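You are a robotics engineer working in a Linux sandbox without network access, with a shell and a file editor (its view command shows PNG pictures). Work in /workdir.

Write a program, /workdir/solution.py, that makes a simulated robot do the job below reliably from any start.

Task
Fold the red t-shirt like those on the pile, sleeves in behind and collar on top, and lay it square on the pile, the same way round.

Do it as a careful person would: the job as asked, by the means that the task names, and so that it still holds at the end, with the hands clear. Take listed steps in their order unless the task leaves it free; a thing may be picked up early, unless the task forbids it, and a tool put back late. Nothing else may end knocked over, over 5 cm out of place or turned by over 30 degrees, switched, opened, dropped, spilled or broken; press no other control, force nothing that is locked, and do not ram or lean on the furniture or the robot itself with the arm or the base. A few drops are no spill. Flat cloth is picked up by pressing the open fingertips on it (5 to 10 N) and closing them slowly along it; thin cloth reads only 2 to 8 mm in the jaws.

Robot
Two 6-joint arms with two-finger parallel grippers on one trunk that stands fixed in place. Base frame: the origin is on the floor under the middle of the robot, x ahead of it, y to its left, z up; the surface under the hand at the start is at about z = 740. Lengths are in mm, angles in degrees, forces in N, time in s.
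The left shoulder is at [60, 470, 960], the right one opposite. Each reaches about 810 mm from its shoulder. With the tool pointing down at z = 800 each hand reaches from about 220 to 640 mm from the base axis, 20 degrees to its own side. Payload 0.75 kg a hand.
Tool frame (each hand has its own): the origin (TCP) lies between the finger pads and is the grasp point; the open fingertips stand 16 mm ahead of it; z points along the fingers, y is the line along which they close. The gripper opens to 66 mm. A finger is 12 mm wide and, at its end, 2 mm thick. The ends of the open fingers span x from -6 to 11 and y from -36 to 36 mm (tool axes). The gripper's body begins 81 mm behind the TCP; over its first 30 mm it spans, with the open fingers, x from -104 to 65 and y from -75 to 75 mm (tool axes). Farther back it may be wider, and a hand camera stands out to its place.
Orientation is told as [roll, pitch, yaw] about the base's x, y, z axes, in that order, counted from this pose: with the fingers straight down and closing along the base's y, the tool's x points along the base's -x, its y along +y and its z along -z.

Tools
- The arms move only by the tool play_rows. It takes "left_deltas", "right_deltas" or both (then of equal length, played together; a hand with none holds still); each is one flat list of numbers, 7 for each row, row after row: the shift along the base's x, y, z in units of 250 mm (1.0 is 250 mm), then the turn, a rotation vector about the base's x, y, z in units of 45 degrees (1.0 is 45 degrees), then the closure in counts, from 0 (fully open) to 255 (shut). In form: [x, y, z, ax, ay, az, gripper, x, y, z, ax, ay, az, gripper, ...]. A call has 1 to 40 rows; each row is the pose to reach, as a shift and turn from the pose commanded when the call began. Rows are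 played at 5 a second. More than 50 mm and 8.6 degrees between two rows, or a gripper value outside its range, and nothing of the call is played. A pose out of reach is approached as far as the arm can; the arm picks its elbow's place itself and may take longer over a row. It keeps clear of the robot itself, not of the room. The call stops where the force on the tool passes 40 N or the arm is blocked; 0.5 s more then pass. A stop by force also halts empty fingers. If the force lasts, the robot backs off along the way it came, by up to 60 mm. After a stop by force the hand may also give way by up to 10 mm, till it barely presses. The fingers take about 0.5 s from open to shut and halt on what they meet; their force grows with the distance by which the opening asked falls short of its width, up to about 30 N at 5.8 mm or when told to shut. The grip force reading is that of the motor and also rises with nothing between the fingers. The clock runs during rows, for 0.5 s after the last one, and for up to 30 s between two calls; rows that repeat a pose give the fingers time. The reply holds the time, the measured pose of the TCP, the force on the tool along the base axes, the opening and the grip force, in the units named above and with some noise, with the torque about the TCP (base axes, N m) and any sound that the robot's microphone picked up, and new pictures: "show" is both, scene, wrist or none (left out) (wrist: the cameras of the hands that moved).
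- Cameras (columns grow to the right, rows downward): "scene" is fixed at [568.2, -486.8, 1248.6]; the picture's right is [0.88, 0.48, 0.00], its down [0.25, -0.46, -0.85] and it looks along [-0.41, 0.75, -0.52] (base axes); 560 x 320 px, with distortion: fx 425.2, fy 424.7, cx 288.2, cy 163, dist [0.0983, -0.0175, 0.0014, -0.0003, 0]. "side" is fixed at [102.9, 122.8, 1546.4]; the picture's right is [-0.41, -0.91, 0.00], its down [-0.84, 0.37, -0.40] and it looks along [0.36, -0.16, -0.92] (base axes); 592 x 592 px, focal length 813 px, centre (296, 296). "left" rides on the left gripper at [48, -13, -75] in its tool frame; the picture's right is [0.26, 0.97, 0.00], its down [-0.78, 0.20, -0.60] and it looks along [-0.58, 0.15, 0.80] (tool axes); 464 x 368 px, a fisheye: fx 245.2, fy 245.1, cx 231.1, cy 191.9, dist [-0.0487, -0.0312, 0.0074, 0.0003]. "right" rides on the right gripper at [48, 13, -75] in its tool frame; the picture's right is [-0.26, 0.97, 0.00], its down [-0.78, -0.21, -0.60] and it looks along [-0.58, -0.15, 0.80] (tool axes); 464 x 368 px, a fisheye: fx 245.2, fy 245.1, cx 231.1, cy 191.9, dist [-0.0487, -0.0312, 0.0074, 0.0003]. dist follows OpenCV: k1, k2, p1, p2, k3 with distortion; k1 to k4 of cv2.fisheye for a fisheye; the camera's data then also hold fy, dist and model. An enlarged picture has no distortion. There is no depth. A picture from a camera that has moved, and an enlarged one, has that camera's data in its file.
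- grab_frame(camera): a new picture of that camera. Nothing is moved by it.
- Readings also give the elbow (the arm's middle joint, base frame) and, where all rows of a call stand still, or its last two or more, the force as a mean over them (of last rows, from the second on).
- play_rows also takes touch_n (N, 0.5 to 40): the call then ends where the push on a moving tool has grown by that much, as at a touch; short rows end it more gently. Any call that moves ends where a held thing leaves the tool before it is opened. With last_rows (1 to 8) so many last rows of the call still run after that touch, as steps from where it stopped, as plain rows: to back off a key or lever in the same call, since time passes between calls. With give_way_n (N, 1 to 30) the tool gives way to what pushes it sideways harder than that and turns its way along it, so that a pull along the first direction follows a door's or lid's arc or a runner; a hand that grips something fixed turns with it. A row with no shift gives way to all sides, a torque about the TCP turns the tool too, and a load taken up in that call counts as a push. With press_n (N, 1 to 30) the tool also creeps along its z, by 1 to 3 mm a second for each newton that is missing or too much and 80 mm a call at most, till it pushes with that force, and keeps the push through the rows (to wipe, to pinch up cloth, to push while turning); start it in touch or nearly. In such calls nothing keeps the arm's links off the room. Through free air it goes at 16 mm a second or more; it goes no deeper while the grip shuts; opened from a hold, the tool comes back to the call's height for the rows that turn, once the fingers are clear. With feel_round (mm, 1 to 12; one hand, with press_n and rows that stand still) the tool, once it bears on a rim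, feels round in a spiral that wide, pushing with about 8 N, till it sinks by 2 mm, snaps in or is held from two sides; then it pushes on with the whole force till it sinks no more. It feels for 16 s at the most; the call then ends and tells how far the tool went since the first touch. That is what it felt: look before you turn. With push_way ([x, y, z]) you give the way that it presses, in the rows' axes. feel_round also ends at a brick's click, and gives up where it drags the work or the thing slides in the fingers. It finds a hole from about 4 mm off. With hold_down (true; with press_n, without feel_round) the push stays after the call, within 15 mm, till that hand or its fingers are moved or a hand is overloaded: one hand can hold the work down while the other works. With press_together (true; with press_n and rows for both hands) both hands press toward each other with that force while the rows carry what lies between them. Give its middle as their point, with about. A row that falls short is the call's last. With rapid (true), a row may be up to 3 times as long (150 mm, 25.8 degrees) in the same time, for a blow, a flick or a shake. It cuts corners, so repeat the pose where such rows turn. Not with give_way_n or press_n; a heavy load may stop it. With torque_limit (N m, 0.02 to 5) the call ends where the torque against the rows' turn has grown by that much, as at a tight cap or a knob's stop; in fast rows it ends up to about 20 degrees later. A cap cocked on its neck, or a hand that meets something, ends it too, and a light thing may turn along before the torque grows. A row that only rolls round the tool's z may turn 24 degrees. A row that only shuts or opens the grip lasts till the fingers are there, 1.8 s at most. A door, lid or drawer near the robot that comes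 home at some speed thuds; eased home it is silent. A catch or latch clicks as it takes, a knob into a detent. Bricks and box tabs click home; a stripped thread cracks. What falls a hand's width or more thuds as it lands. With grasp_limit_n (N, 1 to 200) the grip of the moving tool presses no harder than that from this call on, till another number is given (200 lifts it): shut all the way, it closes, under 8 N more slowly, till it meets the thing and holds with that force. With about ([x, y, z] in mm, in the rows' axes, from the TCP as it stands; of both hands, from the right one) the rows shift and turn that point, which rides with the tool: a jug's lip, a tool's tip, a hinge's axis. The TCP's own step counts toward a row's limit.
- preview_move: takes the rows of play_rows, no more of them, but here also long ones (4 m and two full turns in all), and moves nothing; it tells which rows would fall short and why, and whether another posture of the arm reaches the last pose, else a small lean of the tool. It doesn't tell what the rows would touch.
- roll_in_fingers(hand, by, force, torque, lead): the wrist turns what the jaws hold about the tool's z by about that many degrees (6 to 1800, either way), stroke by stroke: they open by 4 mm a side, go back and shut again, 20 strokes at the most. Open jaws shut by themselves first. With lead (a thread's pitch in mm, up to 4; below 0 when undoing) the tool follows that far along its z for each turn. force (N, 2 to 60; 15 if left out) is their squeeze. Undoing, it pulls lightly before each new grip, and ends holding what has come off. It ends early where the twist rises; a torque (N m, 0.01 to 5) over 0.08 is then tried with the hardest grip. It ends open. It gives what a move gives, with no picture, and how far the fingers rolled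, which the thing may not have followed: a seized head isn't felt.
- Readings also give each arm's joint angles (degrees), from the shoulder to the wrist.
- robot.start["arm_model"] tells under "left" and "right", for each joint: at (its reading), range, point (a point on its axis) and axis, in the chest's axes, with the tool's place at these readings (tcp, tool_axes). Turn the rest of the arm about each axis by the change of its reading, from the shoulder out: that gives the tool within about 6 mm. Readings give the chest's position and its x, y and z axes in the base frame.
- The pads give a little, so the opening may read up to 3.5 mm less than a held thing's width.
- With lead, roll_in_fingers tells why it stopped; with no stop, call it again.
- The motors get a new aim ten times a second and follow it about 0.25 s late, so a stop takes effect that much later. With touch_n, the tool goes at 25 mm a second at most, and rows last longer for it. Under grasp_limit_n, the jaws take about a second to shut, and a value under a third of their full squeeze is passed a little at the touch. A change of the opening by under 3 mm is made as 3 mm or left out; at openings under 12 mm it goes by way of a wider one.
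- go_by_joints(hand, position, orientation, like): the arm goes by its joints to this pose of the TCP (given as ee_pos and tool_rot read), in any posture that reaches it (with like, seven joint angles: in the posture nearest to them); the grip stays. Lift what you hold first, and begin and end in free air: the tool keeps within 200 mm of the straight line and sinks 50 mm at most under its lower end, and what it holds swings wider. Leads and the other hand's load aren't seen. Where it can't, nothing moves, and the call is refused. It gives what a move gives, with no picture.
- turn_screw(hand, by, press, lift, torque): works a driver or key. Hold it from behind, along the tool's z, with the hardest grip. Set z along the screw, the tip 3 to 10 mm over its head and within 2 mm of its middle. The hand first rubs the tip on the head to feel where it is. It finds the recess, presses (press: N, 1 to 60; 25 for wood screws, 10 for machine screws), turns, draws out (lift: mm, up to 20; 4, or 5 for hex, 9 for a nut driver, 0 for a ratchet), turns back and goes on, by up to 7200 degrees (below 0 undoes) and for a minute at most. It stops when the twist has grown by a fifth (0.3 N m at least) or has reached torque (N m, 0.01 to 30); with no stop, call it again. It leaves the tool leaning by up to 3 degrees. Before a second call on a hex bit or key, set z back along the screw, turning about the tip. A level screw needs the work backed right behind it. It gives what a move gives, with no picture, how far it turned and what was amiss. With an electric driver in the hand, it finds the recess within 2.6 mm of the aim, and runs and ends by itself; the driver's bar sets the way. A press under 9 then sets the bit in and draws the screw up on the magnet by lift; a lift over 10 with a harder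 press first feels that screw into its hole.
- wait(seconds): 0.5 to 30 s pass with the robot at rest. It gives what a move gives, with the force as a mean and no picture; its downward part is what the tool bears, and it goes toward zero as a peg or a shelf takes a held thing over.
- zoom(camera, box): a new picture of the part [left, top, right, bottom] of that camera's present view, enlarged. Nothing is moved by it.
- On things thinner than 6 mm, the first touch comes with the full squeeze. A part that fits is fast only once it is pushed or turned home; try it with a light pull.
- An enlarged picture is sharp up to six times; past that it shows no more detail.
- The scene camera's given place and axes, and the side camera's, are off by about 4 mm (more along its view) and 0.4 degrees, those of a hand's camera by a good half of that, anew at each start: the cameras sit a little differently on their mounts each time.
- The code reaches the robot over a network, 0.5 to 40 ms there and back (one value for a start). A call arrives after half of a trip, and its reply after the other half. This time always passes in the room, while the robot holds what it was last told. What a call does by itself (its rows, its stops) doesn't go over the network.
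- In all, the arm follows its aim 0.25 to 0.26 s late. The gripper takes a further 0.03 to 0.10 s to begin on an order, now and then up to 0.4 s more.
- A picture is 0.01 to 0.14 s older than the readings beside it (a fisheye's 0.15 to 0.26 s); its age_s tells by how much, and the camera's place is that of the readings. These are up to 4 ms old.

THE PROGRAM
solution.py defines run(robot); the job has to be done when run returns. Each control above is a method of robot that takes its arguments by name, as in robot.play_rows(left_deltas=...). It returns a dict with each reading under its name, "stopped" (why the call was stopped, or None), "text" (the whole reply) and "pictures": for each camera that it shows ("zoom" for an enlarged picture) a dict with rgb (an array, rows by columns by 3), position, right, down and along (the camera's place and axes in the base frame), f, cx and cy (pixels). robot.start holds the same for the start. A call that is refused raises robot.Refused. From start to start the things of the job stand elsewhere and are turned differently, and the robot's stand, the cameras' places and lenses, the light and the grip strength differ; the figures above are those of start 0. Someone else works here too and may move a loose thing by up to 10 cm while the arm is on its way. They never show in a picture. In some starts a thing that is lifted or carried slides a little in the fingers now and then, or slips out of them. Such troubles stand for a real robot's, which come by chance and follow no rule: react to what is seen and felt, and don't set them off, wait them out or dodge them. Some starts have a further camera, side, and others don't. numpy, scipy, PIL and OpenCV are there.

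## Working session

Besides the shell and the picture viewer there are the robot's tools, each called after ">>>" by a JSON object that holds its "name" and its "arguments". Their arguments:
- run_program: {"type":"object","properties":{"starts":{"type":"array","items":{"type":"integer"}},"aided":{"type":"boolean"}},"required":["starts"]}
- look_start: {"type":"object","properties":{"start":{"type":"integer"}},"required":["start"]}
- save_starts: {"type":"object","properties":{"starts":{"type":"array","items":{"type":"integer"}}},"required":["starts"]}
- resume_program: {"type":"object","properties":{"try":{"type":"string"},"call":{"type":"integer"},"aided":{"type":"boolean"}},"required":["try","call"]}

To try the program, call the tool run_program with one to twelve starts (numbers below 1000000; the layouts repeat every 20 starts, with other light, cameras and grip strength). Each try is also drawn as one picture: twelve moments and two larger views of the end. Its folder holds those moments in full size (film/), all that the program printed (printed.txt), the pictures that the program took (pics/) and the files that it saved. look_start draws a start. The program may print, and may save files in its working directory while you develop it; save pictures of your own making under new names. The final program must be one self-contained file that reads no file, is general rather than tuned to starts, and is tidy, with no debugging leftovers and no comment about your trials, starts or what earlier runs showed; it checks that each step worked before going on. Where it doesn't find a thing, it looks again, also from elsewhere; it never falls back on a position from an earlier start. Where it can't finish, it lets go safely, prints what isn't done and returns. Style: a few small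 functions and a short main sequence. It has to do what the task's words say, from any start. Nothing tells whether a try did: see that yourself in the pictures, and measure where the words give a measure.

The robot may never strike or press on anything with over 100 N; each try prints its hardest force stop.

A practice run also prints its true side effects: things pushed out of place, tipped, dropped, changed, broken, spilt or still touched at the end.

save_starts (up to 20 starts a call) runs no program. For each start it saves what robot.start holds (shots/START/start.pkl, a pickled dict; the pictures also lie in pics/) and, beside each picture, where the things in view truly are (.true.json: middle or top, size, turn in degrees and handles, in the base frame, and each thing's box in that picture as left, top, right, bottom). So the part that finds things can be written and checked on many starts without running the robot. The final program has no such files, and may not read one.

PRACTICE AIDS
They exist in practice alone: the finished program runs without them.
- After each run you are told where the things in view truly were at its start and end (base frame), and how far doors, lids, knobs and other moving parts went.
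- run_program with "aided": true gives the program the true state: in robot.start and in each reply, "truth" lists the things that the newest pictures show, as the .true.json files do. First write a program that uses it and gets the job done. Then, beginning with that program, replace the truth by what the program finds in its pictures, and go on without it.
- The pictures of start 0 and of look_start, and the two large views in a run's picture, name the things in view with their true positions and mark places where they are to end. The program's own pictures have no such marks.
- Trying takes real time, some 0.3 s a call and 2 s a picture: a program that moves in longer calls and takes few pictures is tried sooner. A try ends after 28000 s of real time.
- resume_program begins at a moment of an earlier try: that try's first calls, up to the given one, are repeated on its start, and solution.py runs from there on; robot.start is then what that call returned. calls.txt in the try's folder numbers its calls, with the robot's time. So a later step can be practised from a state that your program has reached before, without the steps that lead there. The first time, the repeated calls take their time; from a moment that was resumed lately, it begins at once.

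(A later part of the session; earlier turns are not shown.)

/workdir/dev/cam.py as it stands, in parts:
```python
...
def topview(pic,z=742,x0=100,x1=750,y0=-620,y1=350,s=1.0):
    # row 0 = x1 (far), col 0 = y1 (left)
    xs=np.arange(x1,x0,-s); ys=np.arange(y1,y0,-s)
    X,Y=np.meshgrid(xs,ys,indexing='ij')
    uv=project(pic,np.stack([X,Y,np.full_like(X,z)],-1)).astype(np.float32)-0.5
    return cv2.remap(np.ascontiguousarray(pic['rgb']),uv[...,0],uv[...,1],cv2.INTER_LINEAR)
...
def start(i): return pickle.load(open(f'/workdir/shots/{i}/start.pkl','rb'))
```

View /workdir/runs/002_start19/film.png

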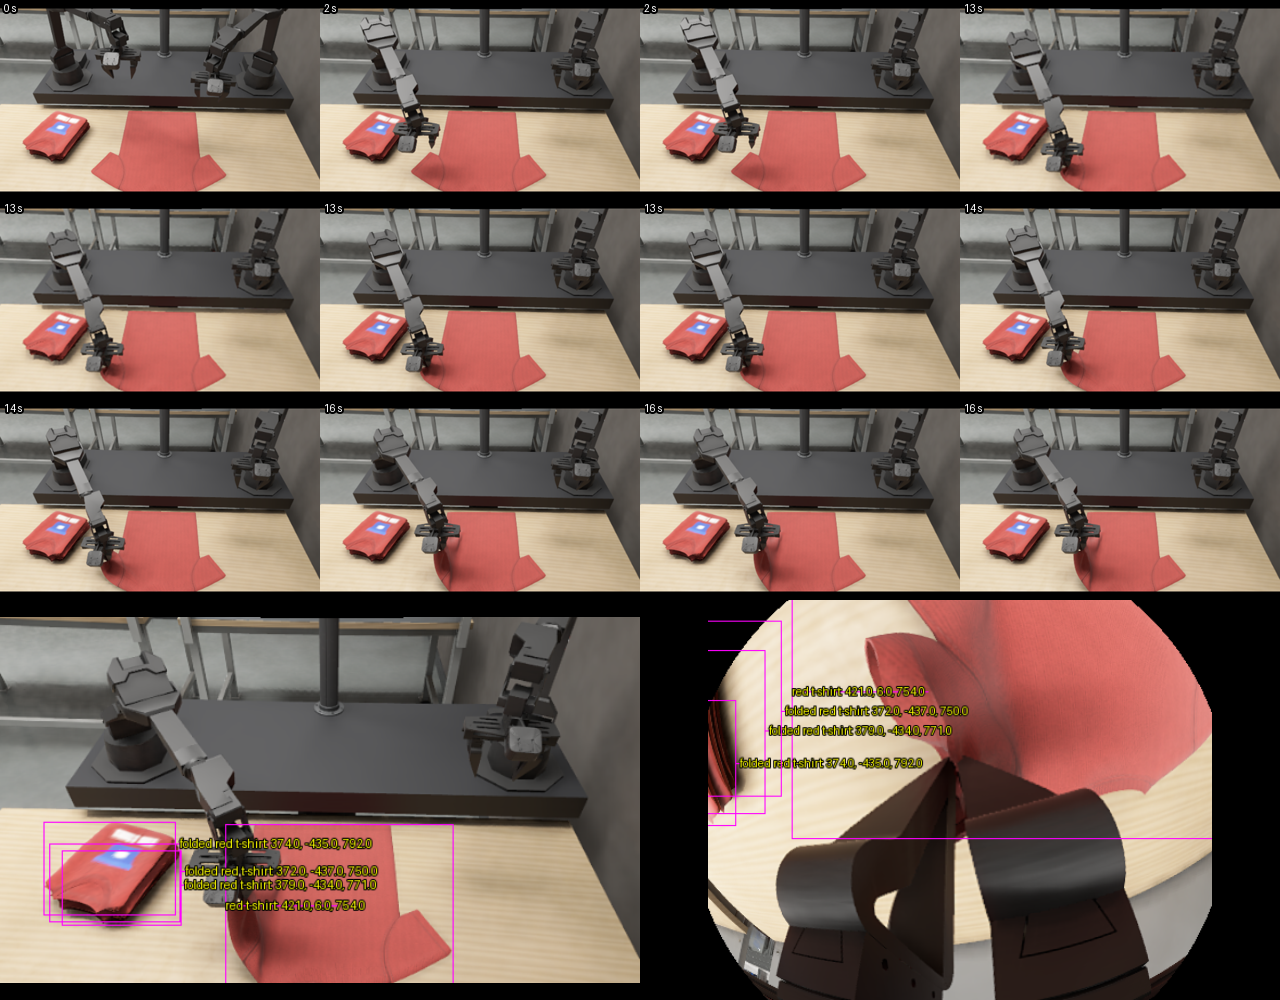

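View /workdir/dev/m1.png

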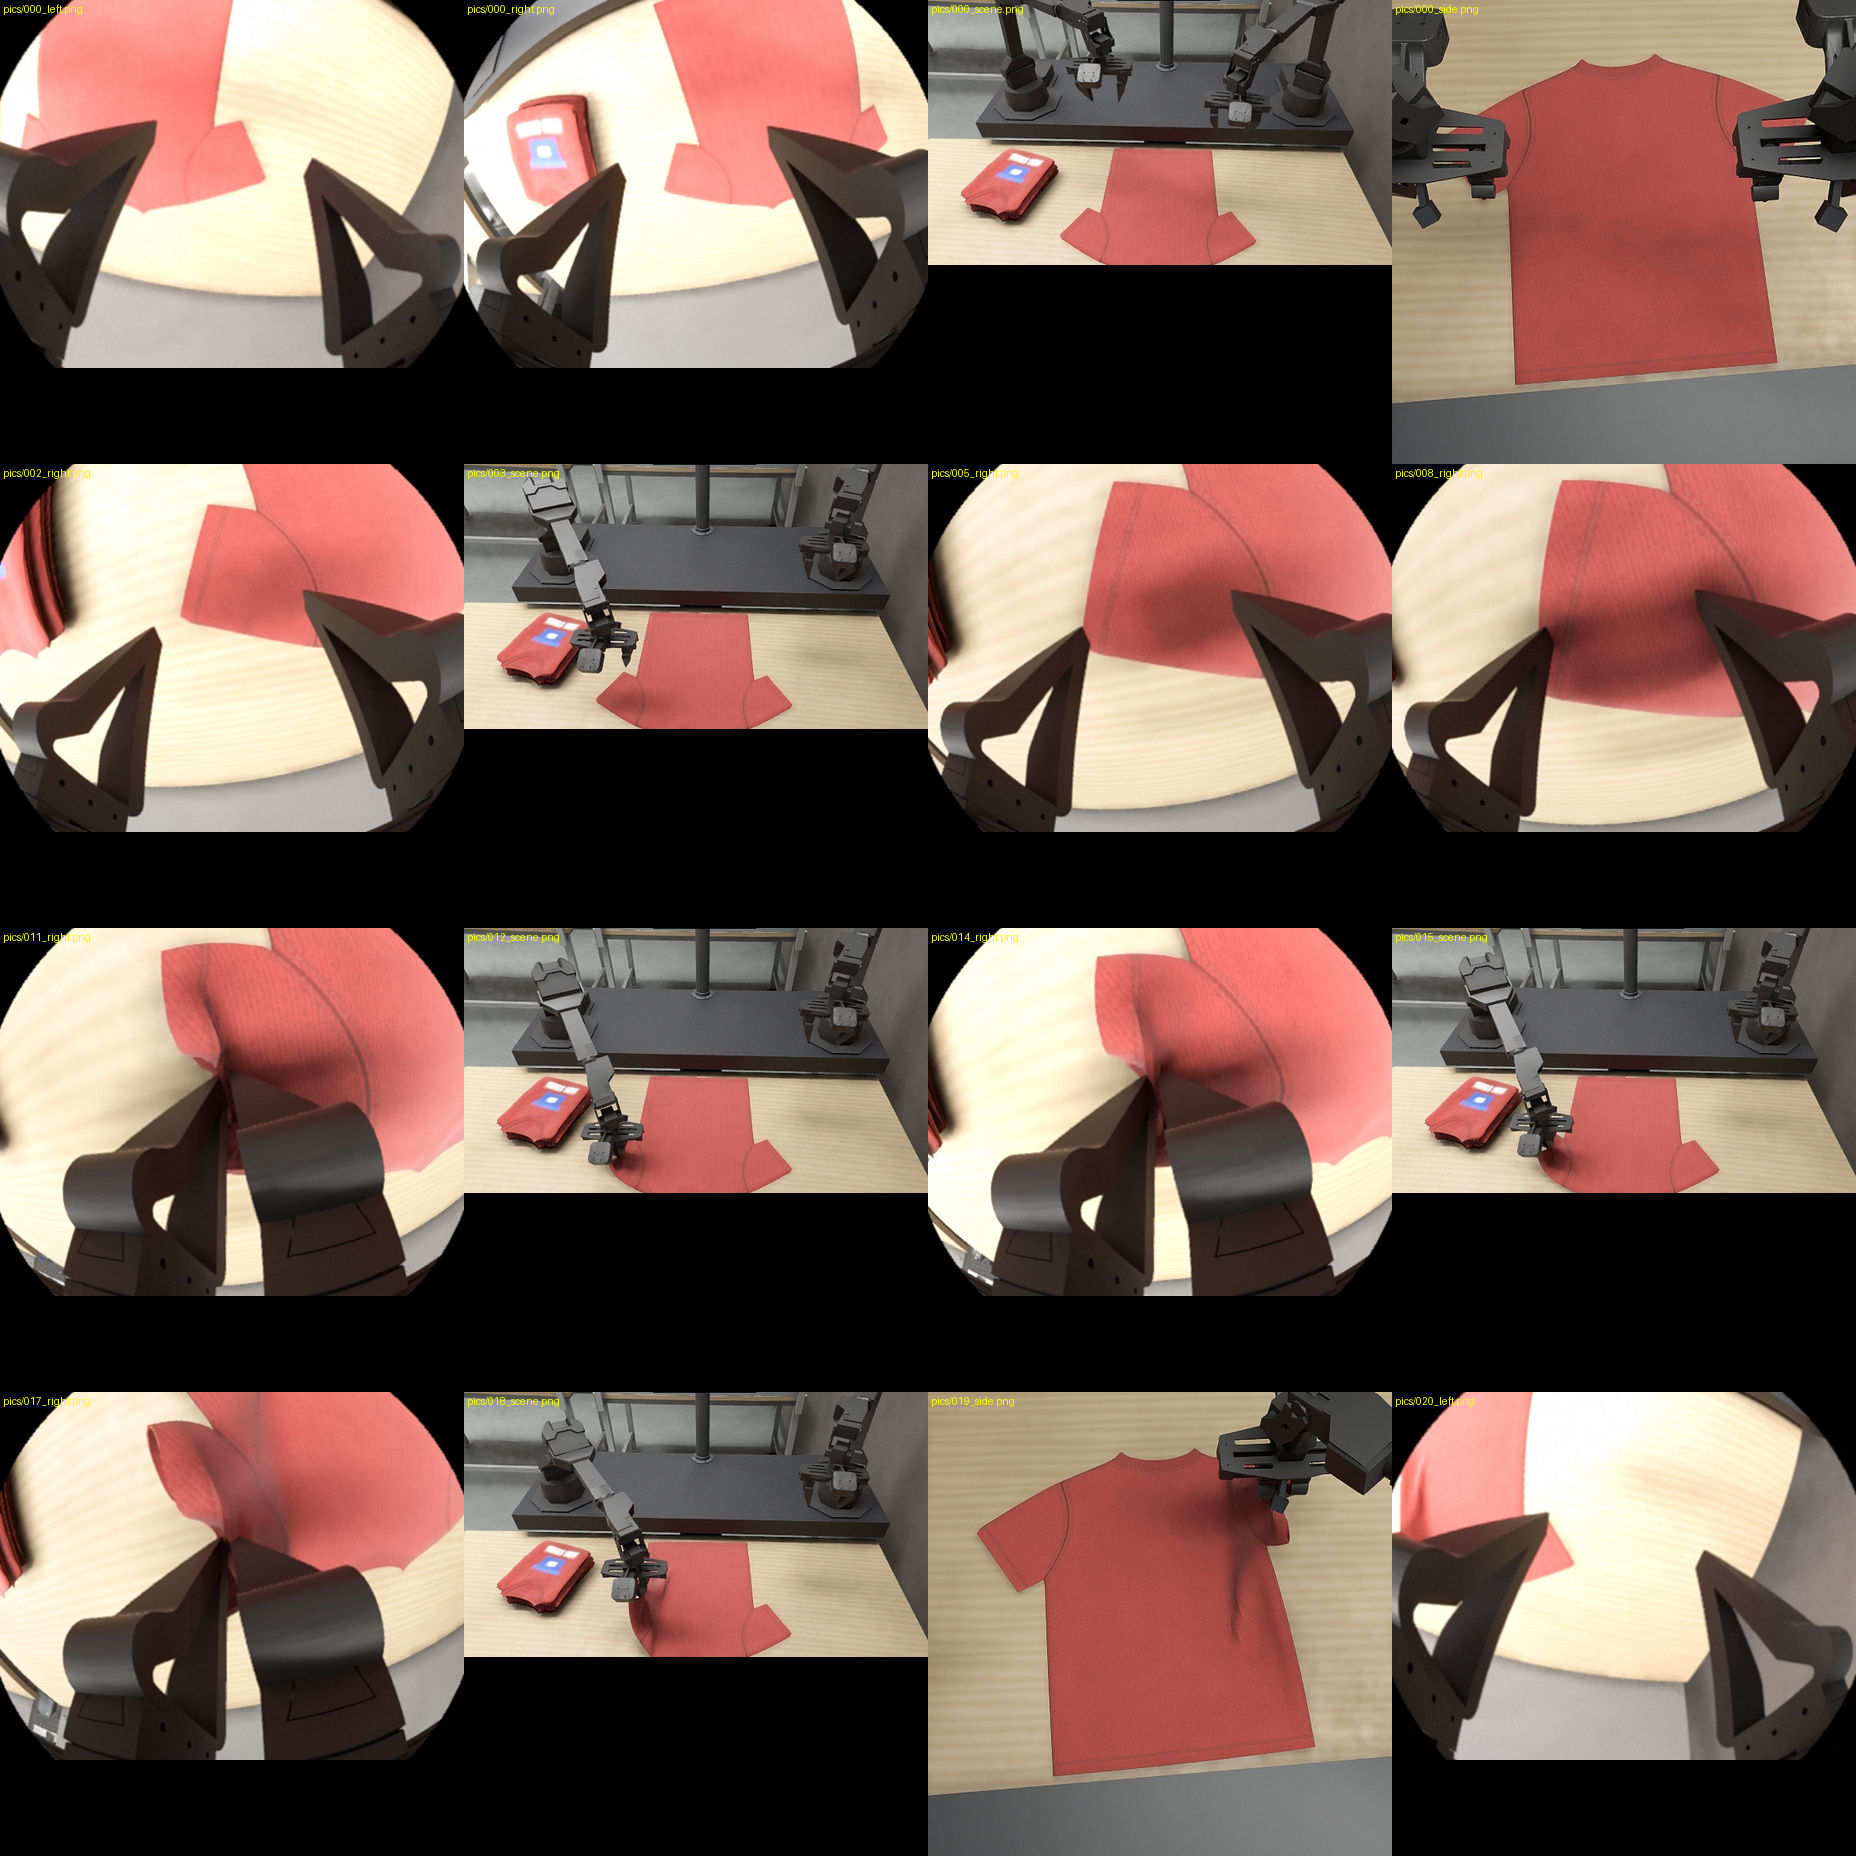

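>>> {"name": "save_starts", "arguments": {"starts": [39,59,79,99,119,139,159,179,20,21,22,23,24,25,26,27,28,29,30,31]}}

```text
shots/39: start.pkl, pics/000_scene.true.json, pics/000_right.true.json, pics/000_left.true.json, pics/000_side.true.json
shots/59: start.pkl, pics/000_scene.true.json, pics/000_right.true.json, pics/000_left.true.json, pics/000_side.true.json
shots/79: start.pkl, pics/000_scene.true.json, pics/000_right.true.json, pics/000_left.true.json, pics/000_side.true.json
shots/99: start.pkl, pics/000_scene.true.json, pics/000_right.true.json, pics/000_left.true.json, pics/000_side.true.json
shots/119: start.pkl, pics/000_scene.true.json, pics/000_right.true.json, pics/000_left.true.json, pics/000_side.true.json
shots/139: start.pkl, pics/000_scene.true.json, pics/000_right.true.json, pics/000_left.true.json, pics/000_side.true.json
shots/159: start.pkl, pics/000_scene.true.json, pics/000_right.true.json, pics/000_left.true.json, pics/000_side.true.json
shots/179: start.pkl, pics/000_scene.true.json, pics/000_right.true.json, pics/000_left.true.json, pics/000_side.true.json
shots/20: start.pkl, pics/000_scene.true.json, pics/000_right.true.json, pics/000_left.true.json, pics/000_side.true.json
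shots/21: start.pkl, pics/000_scene.true.json, pics/000_right.true.json, pics/000_left.true.json, pics/000_side.true.json
shots/22: start.pkl, pics/000_scene.true.json, pics/000_right.true.json, pics/000_left.true.json, pics/000_side.true.json
shots/23: start.pkl, pics/000_scene.true.json, pics/000_right.true.json, pics/000_left.true.json, pics/000_side.true.json
shots/24: start.pkl, pics/000_scene.true.json, pics/000_right.true.json, pics/000_left.true.json, pics/000_side.true.json
shots/25: start.pkl, pics/000_scene.true.json, pics/000_right.true.json, pics/000_left.true.json, pics/000_side.true.json
shots/26: start.pkl, pics/000_scene.true.json, pics/000_right.true.json, pics/000_left.true.json, pics/000_side.true.json
shots/27: start.pkl, pics/000_scene.true.json, pics/000_right.true.json, pics/000_left.true.json, pics/000_side.true.json
shots/28: start.pkl, pics/000_scene.true.json, pics/000_right.true.json, pics/000_left.true.json, pics/000_side.true.json
shots/29: start.pkl, pics/000_scene.true.json, pics/000_right.true.json, pics/000_left.true.json, pics/000_side.true.json
shots/30: start.pkl, pics/000_scene.true.json, pics/000_right.true.json, pics/000_left.true.json, pics/000_side.true.json
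shots/31: start.pkl, pics/000_scene.true.json, pics/000_right.true.json, pics/000_left.true.json, pics/000_side.true.json
```

```bash
cd /workdir/dev; which gcc g++ cc clang; python3 -c "
import importlib
for m in ['numba','torch','mujoco','matplotlib','skimage','sklearn']:
    try: importlib.import_module(m); print(m,'ok')
    except Exception as e: print(m,'no')
"; python3 -c "
from cam import *; from montage import montage
for i in [19,39,59,79,99,119,139,159,179,0,20,1,21,22,23,24,25,26,27,28,29,30,31]:
    s=start(i); print(i,s['left_ee_pos'],s['right_ee_pos'],{c:(p['position'].round().tolist(),p['rgb'].shape[:2],p['f']) for c,p in s['pictures'].items() if c in('scene','side')}, s['pictures']['right']['f'],s['pictures']['right']['rgb'].shape)
# platform: brightness profile along x on the table plane
for i,c in [(19,'scene'),(9,'scene'),(1,'scene'),(6,'side'),(19,'side'),(2,'side'),(9,'side'),(4,'side')]:
    p=start(i)['pictures'][c]; t=topview(p,z=740,x0=40,x1=220,y0=-200,y1=-180).mean((1,2)); g=np.abs(np.diff(t))
    k=[j for j in range(1,len(g)-1) if g[j]>=g[j-1] and g[j]>g[j+1] and g[j]>2.5]
    print(i,c,p['position'],[(220-j,round(g[j])) for j in k])
"
```

```text
numba no
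torch no
mujoco ok
matplotlib no
skimage no
sklearn no
19 [371.9, 189.2, 992.3] [323.2, -142.2, 1052.2] {'scene': ([1059.0, 41.0, 1578.0], (320, 560), 425.2), 'side': ([154.0, 29.0, 1568.0], (592, 592), 813.3)} 245.2 (368, 464, 3)
39 [328.9, 129.6, 1010.4] [309.2, -171.3, 1048.5] {'scene': ([740.0, -241.0, 1354.0], (320, 560), 425.2), 'side': ([101.0, -18.0, 1555.0], (592, 592), 813.3)} 245.2 (368, 464, 3)
59 [370.5, 192.0, 976.2] [386.7, -154.2, 975.2] {'scene': ([813.0, 126.0, 1310.0], (320, 560), 425.2), 'side': ([209.0, 1.0, 1577.0], (592, 592), 813.3)} 245.2 (368, 464, 3)
79 [374.7, 183.9, 996.7] [265.0, -115.4, 1064.3] {'scene': ([693.0, 76.0, 1445.0], (320, 560), 425.2), 'side': ([58.0, 34.0, 1907.0], (592, 592), 813.3)} 245.2 (368, 464, 3)
99 [265.6, 115.9, 1063.6] [317.6, -154.5, 1057.2] {'scene': ([685.0, 185.0, 1410.0], (320, 560), 425.2), 'side': ([-15.0, -215.0, 1866.0], (592, 592), 813.3)} 245.2 (368, 464, 3)
119 [335.7, 110.0, 1038.3] [376.9, -178.2, 993.4] {'scene': ([776.0, -20.0, 1372.0], (320, 560), 425.2), 'side': ([145.0, -17.0, 1568.0], (592, 592), 813.3)} 245.2 (368, 464, 3)
139 [274.8, 91.6, 1057.3] [386.2, -214.3, 971.8] {'scene': ([1073.0, -62.0, 1574.0], (320, 560), 425.2), 'side': ([180.0, 46.0, 1572.0], (592, 592), 813.3)} 245.2 (368, 464, 3)
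159 [367.6, 197.7, 981.8] [327.5, -131.4, 983.4] {'scene': ([-62.0, -314.0, 1365.0], (320, 560), 425.2), 'side': ([509.0, -101.0, 1532.0], (592, 592), 813.3)} 245.2 (368, 464, 3)
179 [335.4, 110.0, 1023.3] [330.2, -124.3, 1042.0] {'scene': ([-17.0, -317.0, 1420.0], (320, 560), 425.2), 'side': ([523.0, -4.0, 1904.0], (592, 592), 813.3)} 245.2 (368, 464, 3)
0 [325.1, 138.1, 1040.7] [336.0, -106.7, 1030.0] {'scene': ([568.0, -487.0, 1249.0], (320, 560), 425.2), 'side': ([103.0, 123.0, 1546.0], (592, 592), 813.3)} 245.2 (368, 464, 3)
20 [332.7, 118.3, 1016.2] [365.6, -200.4, 991.0] {'scene': ([830.0, -205.0, 1271.0], (320, 560), 425.2), 'side': ([113.0, 134.0, 1537.0], (592, 592), 813.3)} 245.2 (368, 464, 3)
1 [327.6, 132.7, 1020.5] [331.4, -122.0, 998.5] {'scene': ([809.0, -5.0, 1329.0], (320, 560), 425.2), 'side': ([217.0, 53.0, 1576.0], (592, 592), 813.3)} 245.2 (368, 464, 3)
21 [311.4, 168.2, 1072.1] [270.2, -103.5, 1063.9] {'scene': ([-107.0, 461.0, 1245.0], (320, 560), 425.2), 'side': ([415.0, 190.0, 1554.0], (592, 592), 813.3)} 245.2 (368, 464, 3)
22 [264.3, 119.1, 1071.8] [318.3, -154.4, 1067.0] {'scene': ([734.0, -272.0, 1342.0], (320, 560), 425.2), 'side': ([130.0, -81.0, 1560.0], (592, 592), 813.3)} 245.2 (368, 464, 3)
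23 [373.7, 186.7, 978.7] [272.0, -96.8, 1073.4] {'scene': ([739.0, 349.0, 1307.0], (320, 560), 425.2), 'side': ([201.0, -76.0, 1569.0], (592, 592), 813.3)} 245.2 (368, 464, 3)
24 [375.8, 182.2, 997.6] [326.5, -135.5, 1032.2] {'scene': ([1066.0, -32.0, 1568.0], (320, 560), 425.2), 'side': ([107.0, -17.0, 1556.0], (592, 592), 813.3)} 245.2 (368, 464, 3)
25 [329.8, 128.1, 1050.3] [382.1, -166.6, 972.4] {'scene': ([836.0, -83.0, 1288.0], (320, 560), 425.2), 'side': ([62.0, -156.0, 1527.0], (592, 592), 813.3)} 245.2 (368, 464, 3)
26 [371.3, 191.9, 965.4] [384.1, -160.2, 980.2] {'scene': ([-40.0, -442.0, 1271.0], (320, 560), 425.2), 'side': ([134.0, 84.0, 1560.0], (592, 592), 813.3)} 245.2 (368, 464, 3)
27 [331.6, 122.7, 983.0] [328.0, -129.8, 1034.3] {'scene': ([-68.0, 348.0, 1357.0], (320, 560), 425.2), 'side': ([363.0, -106.0, 1568.0], (592, 592), 813.3)} 245.2 (368, 464, 3)
28 [319.6, 151.0, 1038.8] [322.2, -143.1, 1020.6] {'scene': ([1113.0, -191.0, 1473.0], (320, 560), 425.2), 'side': ([88.0, 44.0, 1549.0], (592, 592), 813.3)} 245.2 (368, 464, 3)
29 [336.3, 107.9, 1012.8] [316.1, -159.2, 1059.6] {'scene': ([752.0, 56.0, 1387.0], (320, 560), 425.2), 'side': ([180.0, 2.0, 1573.0], (592, 592), 813.3)} 245.2 (368, 464, 3)
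30 [374.6, 184.8, 989.2] [387.6, -151.6, 970.0] {'scene': ([-38.0, -318.0, 1390.0], (320, 560), 425.2), 'side': ([389.0, 88.0, 1570.0], (592, 592), 813.3)} 245.2 (368, 464, 3)
31 [326.4, 135.6, 1010.6] [375.4, -182.7, 999.7] {'scene': ([26.0, -371.0, 1420.0], (320, 560), 425.2), 'side': ([280.0, -96.0, 1926.0], (592, 592), 813.3)} 245.2 (368, 464, 3)
19 scene [1058.7   41.2 1577.8] [(202, 3), (200, 3), (185, 16), (181, 10), (165, 5), (156, 31), (148, 21), (146, 21), (71, 14)]
9 scene [1078.7  -74.3 1546.8] [(165, 16), (144, 5), (138, 24), (126, 24)]
1 scene [ 809.    -5.  1329.2] [(188, 3), (181, 12), (162, 10), (159, 22), (155, 9), (146, 19), (63, 7), (59, 4)]
6 side [  25.5  -15.7 1526.5] [(198, 51), (147, 90)]
19 side [ 153.8   28.9 1568.4] [(181, 3), (176, 22), (63, 64)]
2 side [ 403.3  -88.9 1568. ] [(212, 7), (209, 7), (206, 8), (202, 5), (199, 5), (194, 16), (192, 20), (189, 3), (187, 4), (184, 4), (181, 21), (165, 5), (158, 3), (138, 10), (135, 10), (55, 5), (51, 5), (47, 5), (45, 4)]
9 side [ 354.6   29.6 1578.4] [(168, 4), (165, 4), (163, 4), (160, 6), (158, 6), (148, 4), (137, 3), (135, 3), (133, 3), (124, 8), (122, 7), (120, 7), (116, 3), (113, 4), (111, 4), (97, 4), (95, 6), (92, 4)]
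4 side [  58.1   64.7 1907.1] [(187, 29)]which: no gcc in (/usr/local/sbin:/usr/local/bin:/usr/sbin:/usr/bin:/sbin:/bin)
which: no g++ in (/usr/local/sbin:/usr/local/bin:/usr/sbin:/usr/bin:/sbin:/bin)
which: no cc in (/usr/local/sbin:/usr/local/bin:/usr/sbin:/usr/bin:/sbin:/bin)
which: no clang in (/usr/local/sbin:/usr/local/bin:/usr/sbin:/usr/bin:/sbin:/bin)
```

```bash
cd /workdir; cat > dev/lib1.py <<'E'
import time, pickle
import numpy as np, cv2
from scipy.spatial.transform import Rotation as Rot
np.set_printoptions(precision=1, suppress=True, linewidth=200)
HANDS=('left','right')
DOWN=Rot.from_matrix(np.diag([-1.,1.,-1.]))
SH={'left':np.array([60,470,960.]),'right':np.array([60,-470,960.])}
def V(*a): return np.array(a,float)
def ori(yaw=0,lean=(0,0)):
    """yaw about the fingers, then the wrist leans toward the horizontal vector lean (degrees long)"""
    return Rot.from_rotvec(np.radians([-lean[1],lean[0],0]))*Rot.from_euler('z',yaw,degrees=True)
def ax(r): return (r*DOWN).as_matrix().T
def reach(h,tip,r): return np.linalg.norm(np.array(tip)-216*ax(r)[2]-SH[h])
def fit_lean(h,tip,yaw,lean=(0,0),lim=592):
    lean=np.array(lean,float); u=(SH[h]-tip)[:2]; u/=np.linalg.norm(u)
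    for k in range(70):
        if reach(h,tip,ori(yaw,lean+k*u))<=lim: break
    return ori(yaw,lean+k*u)
class Bot:
    def __init__(s,robot,cmd=None):
        s.r=robot; s.last=robot.start; s.t0=time.time()
        s.cmd=cmd or {h:(s.tip(h),s.rot(h),s.last[h+'_finger_gap']) for h in HANDS}
    def rot(s,h): return Rot.from_euler('xyz',s.last[h+'_tool_rot'],degrees=True)
    def tip(s,h): return np.array(s.last[h+'_ee_pos'],float)+16*ax(s.rot(h))[2]
    def log(s,tag,hands):
        l=s.last
        for h in hands:
            c=s.cmd[h]
            print(f"{tag:8s} t={l['time_s']:.1f}/{time.time()-s.t0:.0f} {h[0]} cmd={c[0]} err={s.tip(h)-c[0]} rerr={np.degrees((s.rot(h)*c[1].inv()).as_rotvec())} F={l.get(h+'_mean force',l[h+'_wrist_force'])} gap={l[h+'_finger_gap']}"+(f" STOP {l['stopped']}" if l['stopped'] else ''))
    def plan(s,paths,step=45,astep=8):
        """paths: hand -> list of (tip, rot, gap[, min rows])"""
        out={h:[] for h in paths}; prev={h:s.cmd[h] for h in paths}
        for k in range(len(next(iter(paths.values())))):
            nxt={}; n=1
            for h in paths:
                p,r,g,m=(list(paths[h][k])+[None]*3)[:4]
                p=prev[h][0] if p is None else np.array(p,float)
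                r=prev[h][1] if r is None else r
                g=prev[h][2] if g is None else g
                nxt[h]=(p,r,g)
                n=max(n,m or 1,int(np.ceil(np.linalg.norm(p-prev[h][0])/step)),int(np.ceil(np.degrees((r*prev[h][1].inv()).magnitude())/astep)))
            for h in paths:
                a,b=prev[h],nxt[h]; rv=(b[1]*a[1].inv()).as_rotvec()
                for i in range(1,n+1):
                    t=i/n; out[h].append((a[0]+(b[0]-a[0])*t,Rot.from_rotvec(rv*t)*a[1],a[2]+(b[2]-a[2])*t))
            prev=nxt
        return out
    def deltas(s,h,rows):
        p0,r0,_=s.cmd[h]; p0=p0-16*ax(r0)[2]; fl=[]
        for p,r,g in rows:
            fl+=list((p-16*ax(r)[2]-p0)/250)+list(np.degrees((r*r0.inv()).as_rotvec())/45)+[int(round(255*(1-np.clip(g,0,66)/66)))]
        return [float(v) for v in fl]
    def move(s,tag,step=45,astep=8,opts={},**paths):
        out=s.plan(paths,step,astep); N=len(next(iter(out.values())))
        for i in range(0,N,40):
            s.last=s.r.play_rows(**{h+'_deltas':s.deltas(h,out[h][i:i+40]) for h in paths},**opts)
            for h in paths: s.cmd[h]=out[h][min(i+39,N-1)]
            s.log(tag,paths)
            extra=[l for l in s.last['text'].split('\n') if not l.startswith(('left_','right_','time_s','chest','left joints','right joints'))]
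            if extra: print('   >>',extra)
            if s.last['stopped']:
                for h in paths: s.cmd[h]=(s.tip(h),s.rot(h),s.cmd[h][2])
                break
        return s.last
    def preview(s,h,tip,r,g=None):
        return s.r.preview_move(**{h+'_deltas':s.deltas(h,[(np.array(tip,float),r,s.cmd[h][2] if g is None else g)])})
    def snap(s,*cams):
        o=[s.r.grab_frame(camera=c) for c in cams]
        for t in o[-1].get('truth',[]):
            if t['name']=='red t-shirt': print('   truth',t)
        return [r['pictures'][c] for r,c in zip(o,cams)]
def key(robot): return int(round(robot.start['pictures']['scene']['position'][0]))
E
cat > dev/e2.py <<'E'
Z=741.
def arc(h,p0,p1,yaw0,yaw1,lean0,lean1,n=10,hf=0.85,zend=8):
    p0=V(*p0,Z);p1=V(*p1,Z); r=np.linalg.norm(p1-p0)/2; out=[]
    for i in range(1,n+1):
        t=i/n; u=2*t-1
        hgt=r*hf*(1-abs(u)**1.5)+zend*t
        p=p0+(p1-p0)*t+V(0,0,hgt)
        out.append((p,fit_lean(h,p,yaw0+(yaw1-yaw0)*t,np.array(lean0)*(1-t)+np.array(lean1)*t),0))
    return out
def pinch(b,G,depth=14):
    b.move('above',**{h:[(V(*p,Z+110),r,g),(V(*p,Z+25),r,g)] for h,(p,r,g) in G.items()})
    b.move('press',**{h:[(V(*p,Z-depth),r,g,4),(None,None,None,2)] for h,(p,r,g) in G.items()})
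    b.snap(*G)
    b.move('close',**{h:[(V(*p,Z-depth+1),r,0,6),(V(*p,Z-depth+2),r,0,2)] for h,(p,r,g) in G.items()})
    b.snap(*G)
def release(b,hs,g=30):
    b.move('open',**{h:[(b.cmd[h][0]+V(0,0,2),None,g,3),(b.cmd[h][0]+V(0,0,70),None,g,3)] for h in hs})
PARK={'left':[(V(330,330,1000),ori(),66)],'right':[(V(330,-330,1000),ori(),66)]}
def run(robot):
    b=Bot(robot); k=key(robot); print('key',k)
    if k==1059:
        for h,p,r,g in [('right',(205,-150,741),ori(0),66),('right',(205,-150,741),ori(0),30),('right',(205,-150,741),ori(0,(15,0)),66),('right',(205,-150,741),ori(0,(30,0)),66),('right',(195,-150,741),ori(0,(30,0)),66),('right',(215,-150,741),ori(90,(0,0)),30),('right',(215,-150,741),ori(90,(20,0)),30),('left',(208,-148,741),ori(45,(15,17)),36),('left',(208,-148,741),ori(45,(20,22)),36),('right',(640,0,741),ori(0,(-30,-24)),36),('right',(230,-150,741),ori(0),66),('right',(250,-150,741),ori(0),66)]:
            print(h,p,np.degrees(r.as_rotvec()),g,round(reach(h,p,r)),b.preview(h,p,r,g)['text'])
    F=-92
    if k in (1059,813):
        hem=(208,-148); hem1=(208,2*F+148)
        rl=ori(45,(19,20))
        if k==1059: sl=(524,-232); yaw=-75
        else: sl=(492,-215); yaw=-60
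        sl1=(sl[0],2*F-sl[1])
        pinch(b,{'left':(hem,rl,36),'right':(sl,ori(yaw),40)})
        A=arc('left',hem,hem1,45,45,(19,20),(19,20),n=12); B=arc('right',sl,sl1,yaw,yaw,(0,0),(0,0),n=12)
        b.move('fold1',left=A[:6],right=B[:6]); b.snap('scene','left','right')
        b.move('fold2',left=A[6:],right=B[6:]); b.snap('scene','left','right')
        release(b,HANDS)
    else:
        sl=(484,-226); sl1=(484,2*F+218)
        pinch(b,{'right':(sl,ori(30),44)})
        b.move('fold',right=arc('right',sl,sl1,30,-30,(0,0),(0,0),n=12)); b.snap('scene','right')
        release(b,['right'])
        b.move('park',**PARK); b.snap('side')
    b.move('park',**PARK)
    b.snap('side','scene')
E
cat dev/lib1.py dev/e2.py > solution.py
```

```text
(no output)
```

>>> {"name": "run_program", "arguments": {"starts": [19,59,119], "aided": true}}

```text
start 19: the program ran to its end; ended at 18 s after 31 calls; force stops 0; side effects: none; picture: runs/004_start19/film.png
truly, at the start (base frame, mm): red t-shirt middle [421.0, 0.0, 742.0], its own corners (two of the hem, then the upper outer ends) [[189.0, -167.0, 742.0], [190.0, 166.0, 742.0], [536.0, 252.0, 743.0], [536.0, -253.0, 743.0]], the middle of its top edge [624.0, 0.0, 742.0], 100% lying open; folded red t-shirt middle [374.0, -435.0, 792.0], turned -108.0 degrees; folded red t-shirt middle [379.0, -434.0, 771.0], turned -107.0 degrees; folded red t-shirt middle [372.0, -437.0, 750.0], turned -110.0 degrees
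truly, at the end (base frame, mm): red t-shirt middle [425.0, 39.0, 746.0], its own corners (two of the hem, then the upper outer ends) [[265.0, -152.0, 742.0], [191.0, 161.0, 742.0], [540.0, 248.0, 742.0], [531.0, 18.0, 761.0]], the middle of its top edge [621.0, -6.0, 742.0], 74% lying open; folded red t-shirt middle [374.0, -435.0, 792.0], turned -108.0 degrees; folded red t-shirt middle [379.0, -434.0, 771.0], turned -107.0 degrees; folded red t-shirt middle [372.0, -437.0, 750.0], turned -110.0 degrees
.  729.] err=[ 2.7  6.7 14.6] rerr=[ 1.6 -0.9  0.4] F=[-0.6, 1.7, 0.6] gap=0.0
close    t=7.7/40 r cmd=[ 524. -232.  729.] err=[-3.7 -0.  12.7] rerr=[-0.8 -0.3  0.2] F=[-3.4, -0.9, 4.2] gap=2.7
   truth {'name': 'red t-shirt', 'centre': [422.0, -3.0, 742.0], 'corners': [[532.0, -252.0, 743.0], [540.0, 248.0, 742.0], [192.0, 163.0, 743.0], [192.0, -169.0, 742.0]], 'top_z': 756.0, 'own_corners': [[192.0, -169.0, 742.0], [192.0, 163.0, 743.0], [540.0, 248.0, 742.0], [532.0, -252.0, 743.0]], 'lies_open': 1.0, 'neck': [621.0, -7.0, 742.0]}
fold1    t=9.7/61 l cmd=[208.  -92.  792.6] err=[-2.8  5.9  3.7] rerr=[ 2.5 -0.4  0.3] F=[2.2, -6.3, -1.6] gap=0.0
fold1    t=9.7/61 r cmd=[524. -92. 864.] err=[-4.5 -5.6  5. ] rerr=[-1.7  0.4  0.1] F=[-4.9, -4.3, -1.1] gap=2.7
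   truth {'name': 'red t-shirt', 'centre': [424.0, 16.0, 760.0], 'corners': [[636.0, -61.0, 742.0], [530.0, 255.0, 743.0], [191.0, 161.0, 742.0], [229.0, -168.0, 742.0]], 'top_z': 883.0, 'own_corners': [[229.0, -168.0, 742.0], [191.0, 161.0, 742.0], [540.0, 248.0, 742.0], [532.0, -117.0, 870.0]], 'lies_open': 0.84, 'neck': [621.0, -7.0, 742.0]}
fold2    t=11.5/81 l cmd=[208. -36. 749.] err=[-1.2  7.   8.8] rerr=[ 2.3 -0.3  0.4] F=[1.9, -4.6, -2.5] gap=0.0
fold2    t=11.5/81 r cmd=[524.  48. 749.] err=[-2.8 -9.7  4.7] rerr=[-2.2  0.4 -0.4] F=[-5.7, -5.9, 1.4] gap=2.7
   truth {'name': 'red t-shirt', 'centre': [425.0, 39.0, 746.0], 'corners': [[635.0, -49.0, 754.0], [530.0, 255.0, 743.0], [191.0, 161.0, 742.0], [264.0, -152.0, 742.0]], 'top_z': 772.0, 'own_corners': [[264.0, -152.0, 742.0], [191.0, 161.0, 742.0], [540.0, 248.0, 742.0], [533.0, 21.0, 754.0]], 'lies_open': 0.74, 'neck': [621.0, -6.0, 742.0]}
open     t=15.2/117 l cmd=[208. -36. 819.] err=[-2.9  8.   5.1] rerr=[ 2.7  0.1 -0.2] F=[-0.2, -0.4, -2.3] gap=30.0
open     t=15.2/117 r cmd=[524.  48. 819.] err=[ -4.9  -7.9 -19.3] rerr=[-3.3  1.4 -0.7] F=[-0.9, -1.0, -2.5] gap=30.4
park     t=17.9/122 l cmd=[ 330.  330. 1000.] err=[-2.1  2.8 21.1] rerr=[-0.4  0.6  0.4] F=[2.5, -0.9, 0.6] gap=65.9
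park     t=17.9/122 r cmd=[ 330. -330. 1000.] err=[ 4.   3.2 11.8] rerr=[ 0.8  0.2 -0.3] F=[2.3, 1.4, 1.2] gap=65.9
   truth {'name': 'red t-shirt', 'centre': [425.0, 39.0, 746.0], 'corners': [[635.0, -48.0, 755.0], [530.0, 255.0, 743.0], [191.0, 161.0, 742.0], [265.0, -152.0, 742.0]], 'top_z': 772.0, 'own_corners': [[265.0, -152.0, 742.0], [191.0, 161.0, 742.0], [540.0, 248.0, 742.0], [531.0, 18.0, 761.0]], 'lies_open': 0.74, 'neck': [621.0, -6.0, 742.0]}

start 59: the program ran to its end; ended at 23 s after 19 calls; force stops 0; side effects: none; picture: runs/004_start59/film.png
truly, at the start (base frame, mm): red t-shirt middle [421.0, 0.0, 742.0], its own corners (two of the hem, then the upper outer ends) [[189.0, -167.0, 742.0], [190.0, 166.0, 742.0], [536.0, 252.0, 743.0], [536.0, -253.0, 743.0]], the middle of its top edge [624.0, 0.0, 742.0], 100% lying open; folded red t-shirt middle [374.0, -435.0, 792.0], turned -108.0 degrees; folded red t-shirt middle [379.0, -434.0, 771.0], turned -107.0 degrees; folded red t-shirt middle [372.0, -437.0, 750.0], turned -110.0 degrees
truly, at the end (base frame, mm): red t-shirt middle [422.0, 37.0, 746.0], its own corners (two of the hem, then the upper outer ends) [[264.0, -147.0, 742.0], [190.0, 164.0, 742.0], [539.0, 249.0, 742.0], [498.0, -18.0, 769.0]], the middle of its top edge [619.0, -6.0, 742.0], 75% lying open; folded red t-shirt middle [374.0, -435.0, 792.0], turned -108.0 degrees; folded red t-shirt middle [379.0, -434.0, 771.0], turned -107.0 degrees; folded red t-shirt middle [372.0, -437.0, 750.0], turned -110.0 degrees
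9.] err=[ 3.5  3.5 18.1] rerr=[ 1.2 -0.9  0.8] F=[0.8, -1.3, 1.8] gap=0.0
close    t=12.4/61 r cmd=[ 492. -215.  729.] err=[-1.1 -0.  12.8] rerr=[-0.8 -0.8  0.2] F=[1.1, 0.9, 4.7] gap=2.6
   truth {'name': 'red t-shirt', 'centre': [420.0, -2.0, 742.0], 'corners': [[528.0, -252.0, 742.0], [539.0, 249.0, 742.0], [190.0, 166.0, 742.0], [189.0, -167.0, 742.0]], 'top_z': 755.0, 'own_corners': [[189.0, -167.0, 742.0], [190.0, 166.0, 742.0], [539.0, 249.0, 742.0], [528.0, -252.0, 742.0]], 'lies_open': 1.0, 'neck': [620.0, -6.0, 742.0]}
fold1    t=14.2/85 l cmd=[208.  -92.  792.6] err=[-2.9  4.9  5.3] rerr=[ 2.4 -0.5  0.1] F=[3.9, -6.7, -0.9] gap=0.0
fold1    t=14.2/85 r cmd=[492.  -92.  849.5] err=[-2.4 -3.7  7.2] rerr=[-1.6 -0.2  0.2] F=[-6.1, -5.2, -1.0] gap=2.6
   truth {'name': 'red t-shirt', 'centre': [421.0, 16.0, 758.0], 'corners': [[633.0, -61.0, 742.0], [529.0, 256.0, 743.0], [190.0, 164.0, 742.0], [230.0, -165.0, 742.0]], 'top_z': 869.0, 'own_corners': [[230.0, -165.0, 742.0], [190.0, 164.0, 742.0], [539.0, 249.0, 742.0], [509.0, -141.0, 844.0]], 'lies_open': 0.84, 'neck': [619.0, -6.0, 742.0]}
fold2    t=16.1/110 l cmd=[208. -36. 749.] err=[-1.6  5.  10.2] rerr=[ 2.2 -0.5  0.2] F=[1.7, -4.7, -1.2] gap=0.0
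fold2    t=16.1/110 r cmd=[492.  31. 749.] err=[-1.2 -6.3  8.8] rerr=[-1.5 -0.2 -0.2] F=[-2.7, -4.1, 2.0] gap=2.6
   truth {'name': 'red t-shirt', 'centre': [422.0, 37.0, 746.0], 'corners': [[633.0, -59.0, 746.0], [529.0, 256.0, 743.0], [190.0, 164.0, 742.0], [264.0, -147.0, 742.0]], 'top_z': 771.0, 'own_corners': [[264.0, -147.0, 742.0], [190.0, 164.0, 742.0], [539.0, 249.0, 742.0], [500.0, -16.0, 767.0]], 'lies_open': 0.75, 'neck': [619.0, -6.0, 742.0]}
open     t=19.9/137 l cmd=[208. -36. 819.] err=[-3.2  7.4  5.2] rerr=[ 2.6 -0.1 -0.1] F=[0.0, 0.0, -2.6] gap=30.0
open     t=19.9/137 r cmd=[492.  31. 819.] err=[ -3.1  -7.3 -15.3] rerr=[-2.9  0.9 -0.7] F=[1.5, 0.6, -2.1] gap=29.7
park     t=22.5/142 l cmd=[ 330.  330. 1000.] err=[ 2.4 -0.5 19.2] rerr=[-0.3  0.7  0.4] F=[0.8, -0.3, -0.8] gap=65.7
park     t=22.5/142 r cmd=[ 330. -330. 1000.] err=[ 3.1  3.7 13. ] rerr=[ 0.8 -0.1 -0.4] F=[1.7, 0.8, 1.1] gap=66.0
   truth {'name': 'red t-shirt', 'centre': [422.0, 37.0, 746.0], 'corners': [[633.0, -59.0, 745.0], [529.0, 256.0, 743.0], [190.0, 164.0, 742.0], [264.0, -147.0, 742.0]], 'top_z': 774.0, 'own_corners': [[264.0, -147.0, 742.0], [190.0, 164.0, 742.0], [539.0, 249.0, 742.0], [498.0, -18.0, 769.0]], 'lies_open': 0.75, 'neck': [619.0, -6.0, 742.0]}

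start 119: the program ran to its end; ended at 19 s after 14 calls; force stops 0; side effects: none; picture: runs/004_start119/film.png
truly, at the start (base frame, mm): red t-shirt middle [421.0, 0.0, 742.0], its own corners (two of the hem, then the upper outer ends) [[189.0, -167.0, 742.0], [190.0, 166.0, 742.0], [536.0, 252.0, 743.0], [536.0, -253.0, 743.0]], the middle of its top edge [624.0, 0.0, 742.0], 100% lying open; folded red t-shirt middle [374.0, -435.0, 792.0], turned -108.0 degrees; folded red t-shirt middle [379.0, -434.0, 771.0], turned -107.0 degrees; folded red t-shirt middle [372.0, -437.0, 750.0], turned -110.0 degrees
truly, at the end (base frame, mm): red t-shirt middle [424.0, 23.0, 745.0], its own corners (two of the hem, then the upper outer ends) [[201.0, -30.0, 759.0], [197.0, 150.0, 742.0], [535.0, 236.0, 742.0], [477.0, -19.0, 760.0]], the middle of its top edge [623.0, -11.0, 742.0], 75% lying open; folded red t-shirt middle [374.0, -435.0, 792.0], turned -108.0 degrees; folded red t-shirt middle [379.0, -434.0, 771.0], turned -107.0 degrees; folded red t-shirt middle [372.0, -437.0, 750.0], turned -110.0 degrees
21.0, 0.0, 742.0], 'corners': [[538.0, -251.0, 743.0], [536.0, 252.0, 743.0], [190.0, 166.0, 742.0], [190.0, -167.0, 742.0]], 'top_z': 747.0, 'own_corners': [[190.0, -167.0, 742.0], [190.0, 166.0, 742.0], [536.0, 252.0, 743.0], [538.0, -251.0, 743.0]], 'lies_open': 1.0, 'neck': [624.0, 0.0, 742.0]}
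close    t=10.6/60 r cmd=[ 484. -226.  729.] err=[ 4.9  0.6 12.2] rerr=[ 1.6 -0.8 -0.3] F=[-1.7, -2.7, 12.5] gap=4.9
   truth {'name': 'red t-shirt', 'centre': [427.0, -14.0, 742.0], 'corners': [[541.0, -237.0, 748.0], [535.0, 238.0, 742.0], [198.0, 150.0, 742.0], [198.0, -183.0, 742.0]], 'top_z': 760.0, 'own_corners': [[198.0, -183.0, 742.0], [198.0, 150.0, 742.0], [535.0, 238.0, 742.0], [519.0, -250.0, 749.0]], 'lies_open': 1.0, 'neck': [626.0, -13.0, 742.0]}
fold     t=13.5/86 r cmd=[484.  34. 749.] err=[-2.8 -7.6 -4.3] rerr=[-1.2  0.1 -0.1] F=[-4.5, -7.1, 1.9] gap=2.8
   truth {'name': 'red t-shirt', 'centre': [426.0, 25.0, 745.0], 'corners': [[624.0, -84.0, 744.0], [535.0, 239.0, 741.0], [197.0, 150.0, 742.0], [203.0, -99.0, 748.0]], 'top_z': 772.0, 'own_corners': [[243.0, -109.0, 764.0], [197.0, 150.0, 742.0], [535.0, 239.0, 741.0], [476.0, -9.0, 758.0]], 'lies_open': 0.74, 'neck': [625.0, -12.0, 742.0]}
open     t=16.1/106 r cmd=[484.  34. 819.] err=[ -3.5  -7.6 -24.6] rerr=[-2.3  1.  -0.4] F=[-0.3, -1.0, -2.4] gap=29.7
park     t=18.6/111 l cmd=[ 330.  330. 1000.] err=[-0.  -2.3  3.3] rerr=[-0.5  0.5  0.3] F=[2.2, -1.4, 1.3] gap=66.1
park     t=18.6/111 r cmd=[ 330. -330. 1000.] err=[2.4 4.3 2.2] rerr=[ 0.5 -0.3 -0.2] F=[3.3, 2.4, 0.4] gap=65.5
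   truth {'name': 'red t-shirt', 'centre': [424.0, 23.0, 745.0], 'corners': [[625.0, -83.0, 742.0], [535.0, 236.0, 742.0], [197.0, 150.0, 742.0], [202.0, -100.0, 743.0]], 'top_z': 770.0, 'own_corners': [[201.0, -30.0, 759.0], [197.0, 150.0, 742.0], [535.0, 236.0, 742.0], [477.0, -19.0, 760.0]], 'lies_open': 0.75, 'neck': [623.0, -11.0, 742.0]}
park     t=19.3/113 l cmd=[ 330.  330. 1000.] err=[-0.2 -1.8  3.1] rerr=[-0.5  0.5  0.2] F=[2.81, -2.05, 1.06] gap=66.1
park     t=19.3/113 r cmd=[ 330. -330. 1000.] err=[1.3 3.8 2.7] rerr=[ 0.4 -0.1 -0.2] F=[2.89, 2.07, 1.0] gap=65.5
   truth {'name': 'red t-shirt', 'centre': [424.0, 23.0, 745.0], 'corners': [[625.0, -83.0, 742.0], [535.0, 236.0, 742.0], [197.0, 150.0, 742.0], [202.0, -100.0, 743.0]], 'top_z': 770.0, 'own_corners': [[201.0, -30.0, 759.0], [197.0, 150.0, 742.0], [535.0, 236.0, 742.0], [477.0, -19.0, 760.0]], 'lies_open': 0.75, 'neck': [623.0, -11.0, 742.0]}
```

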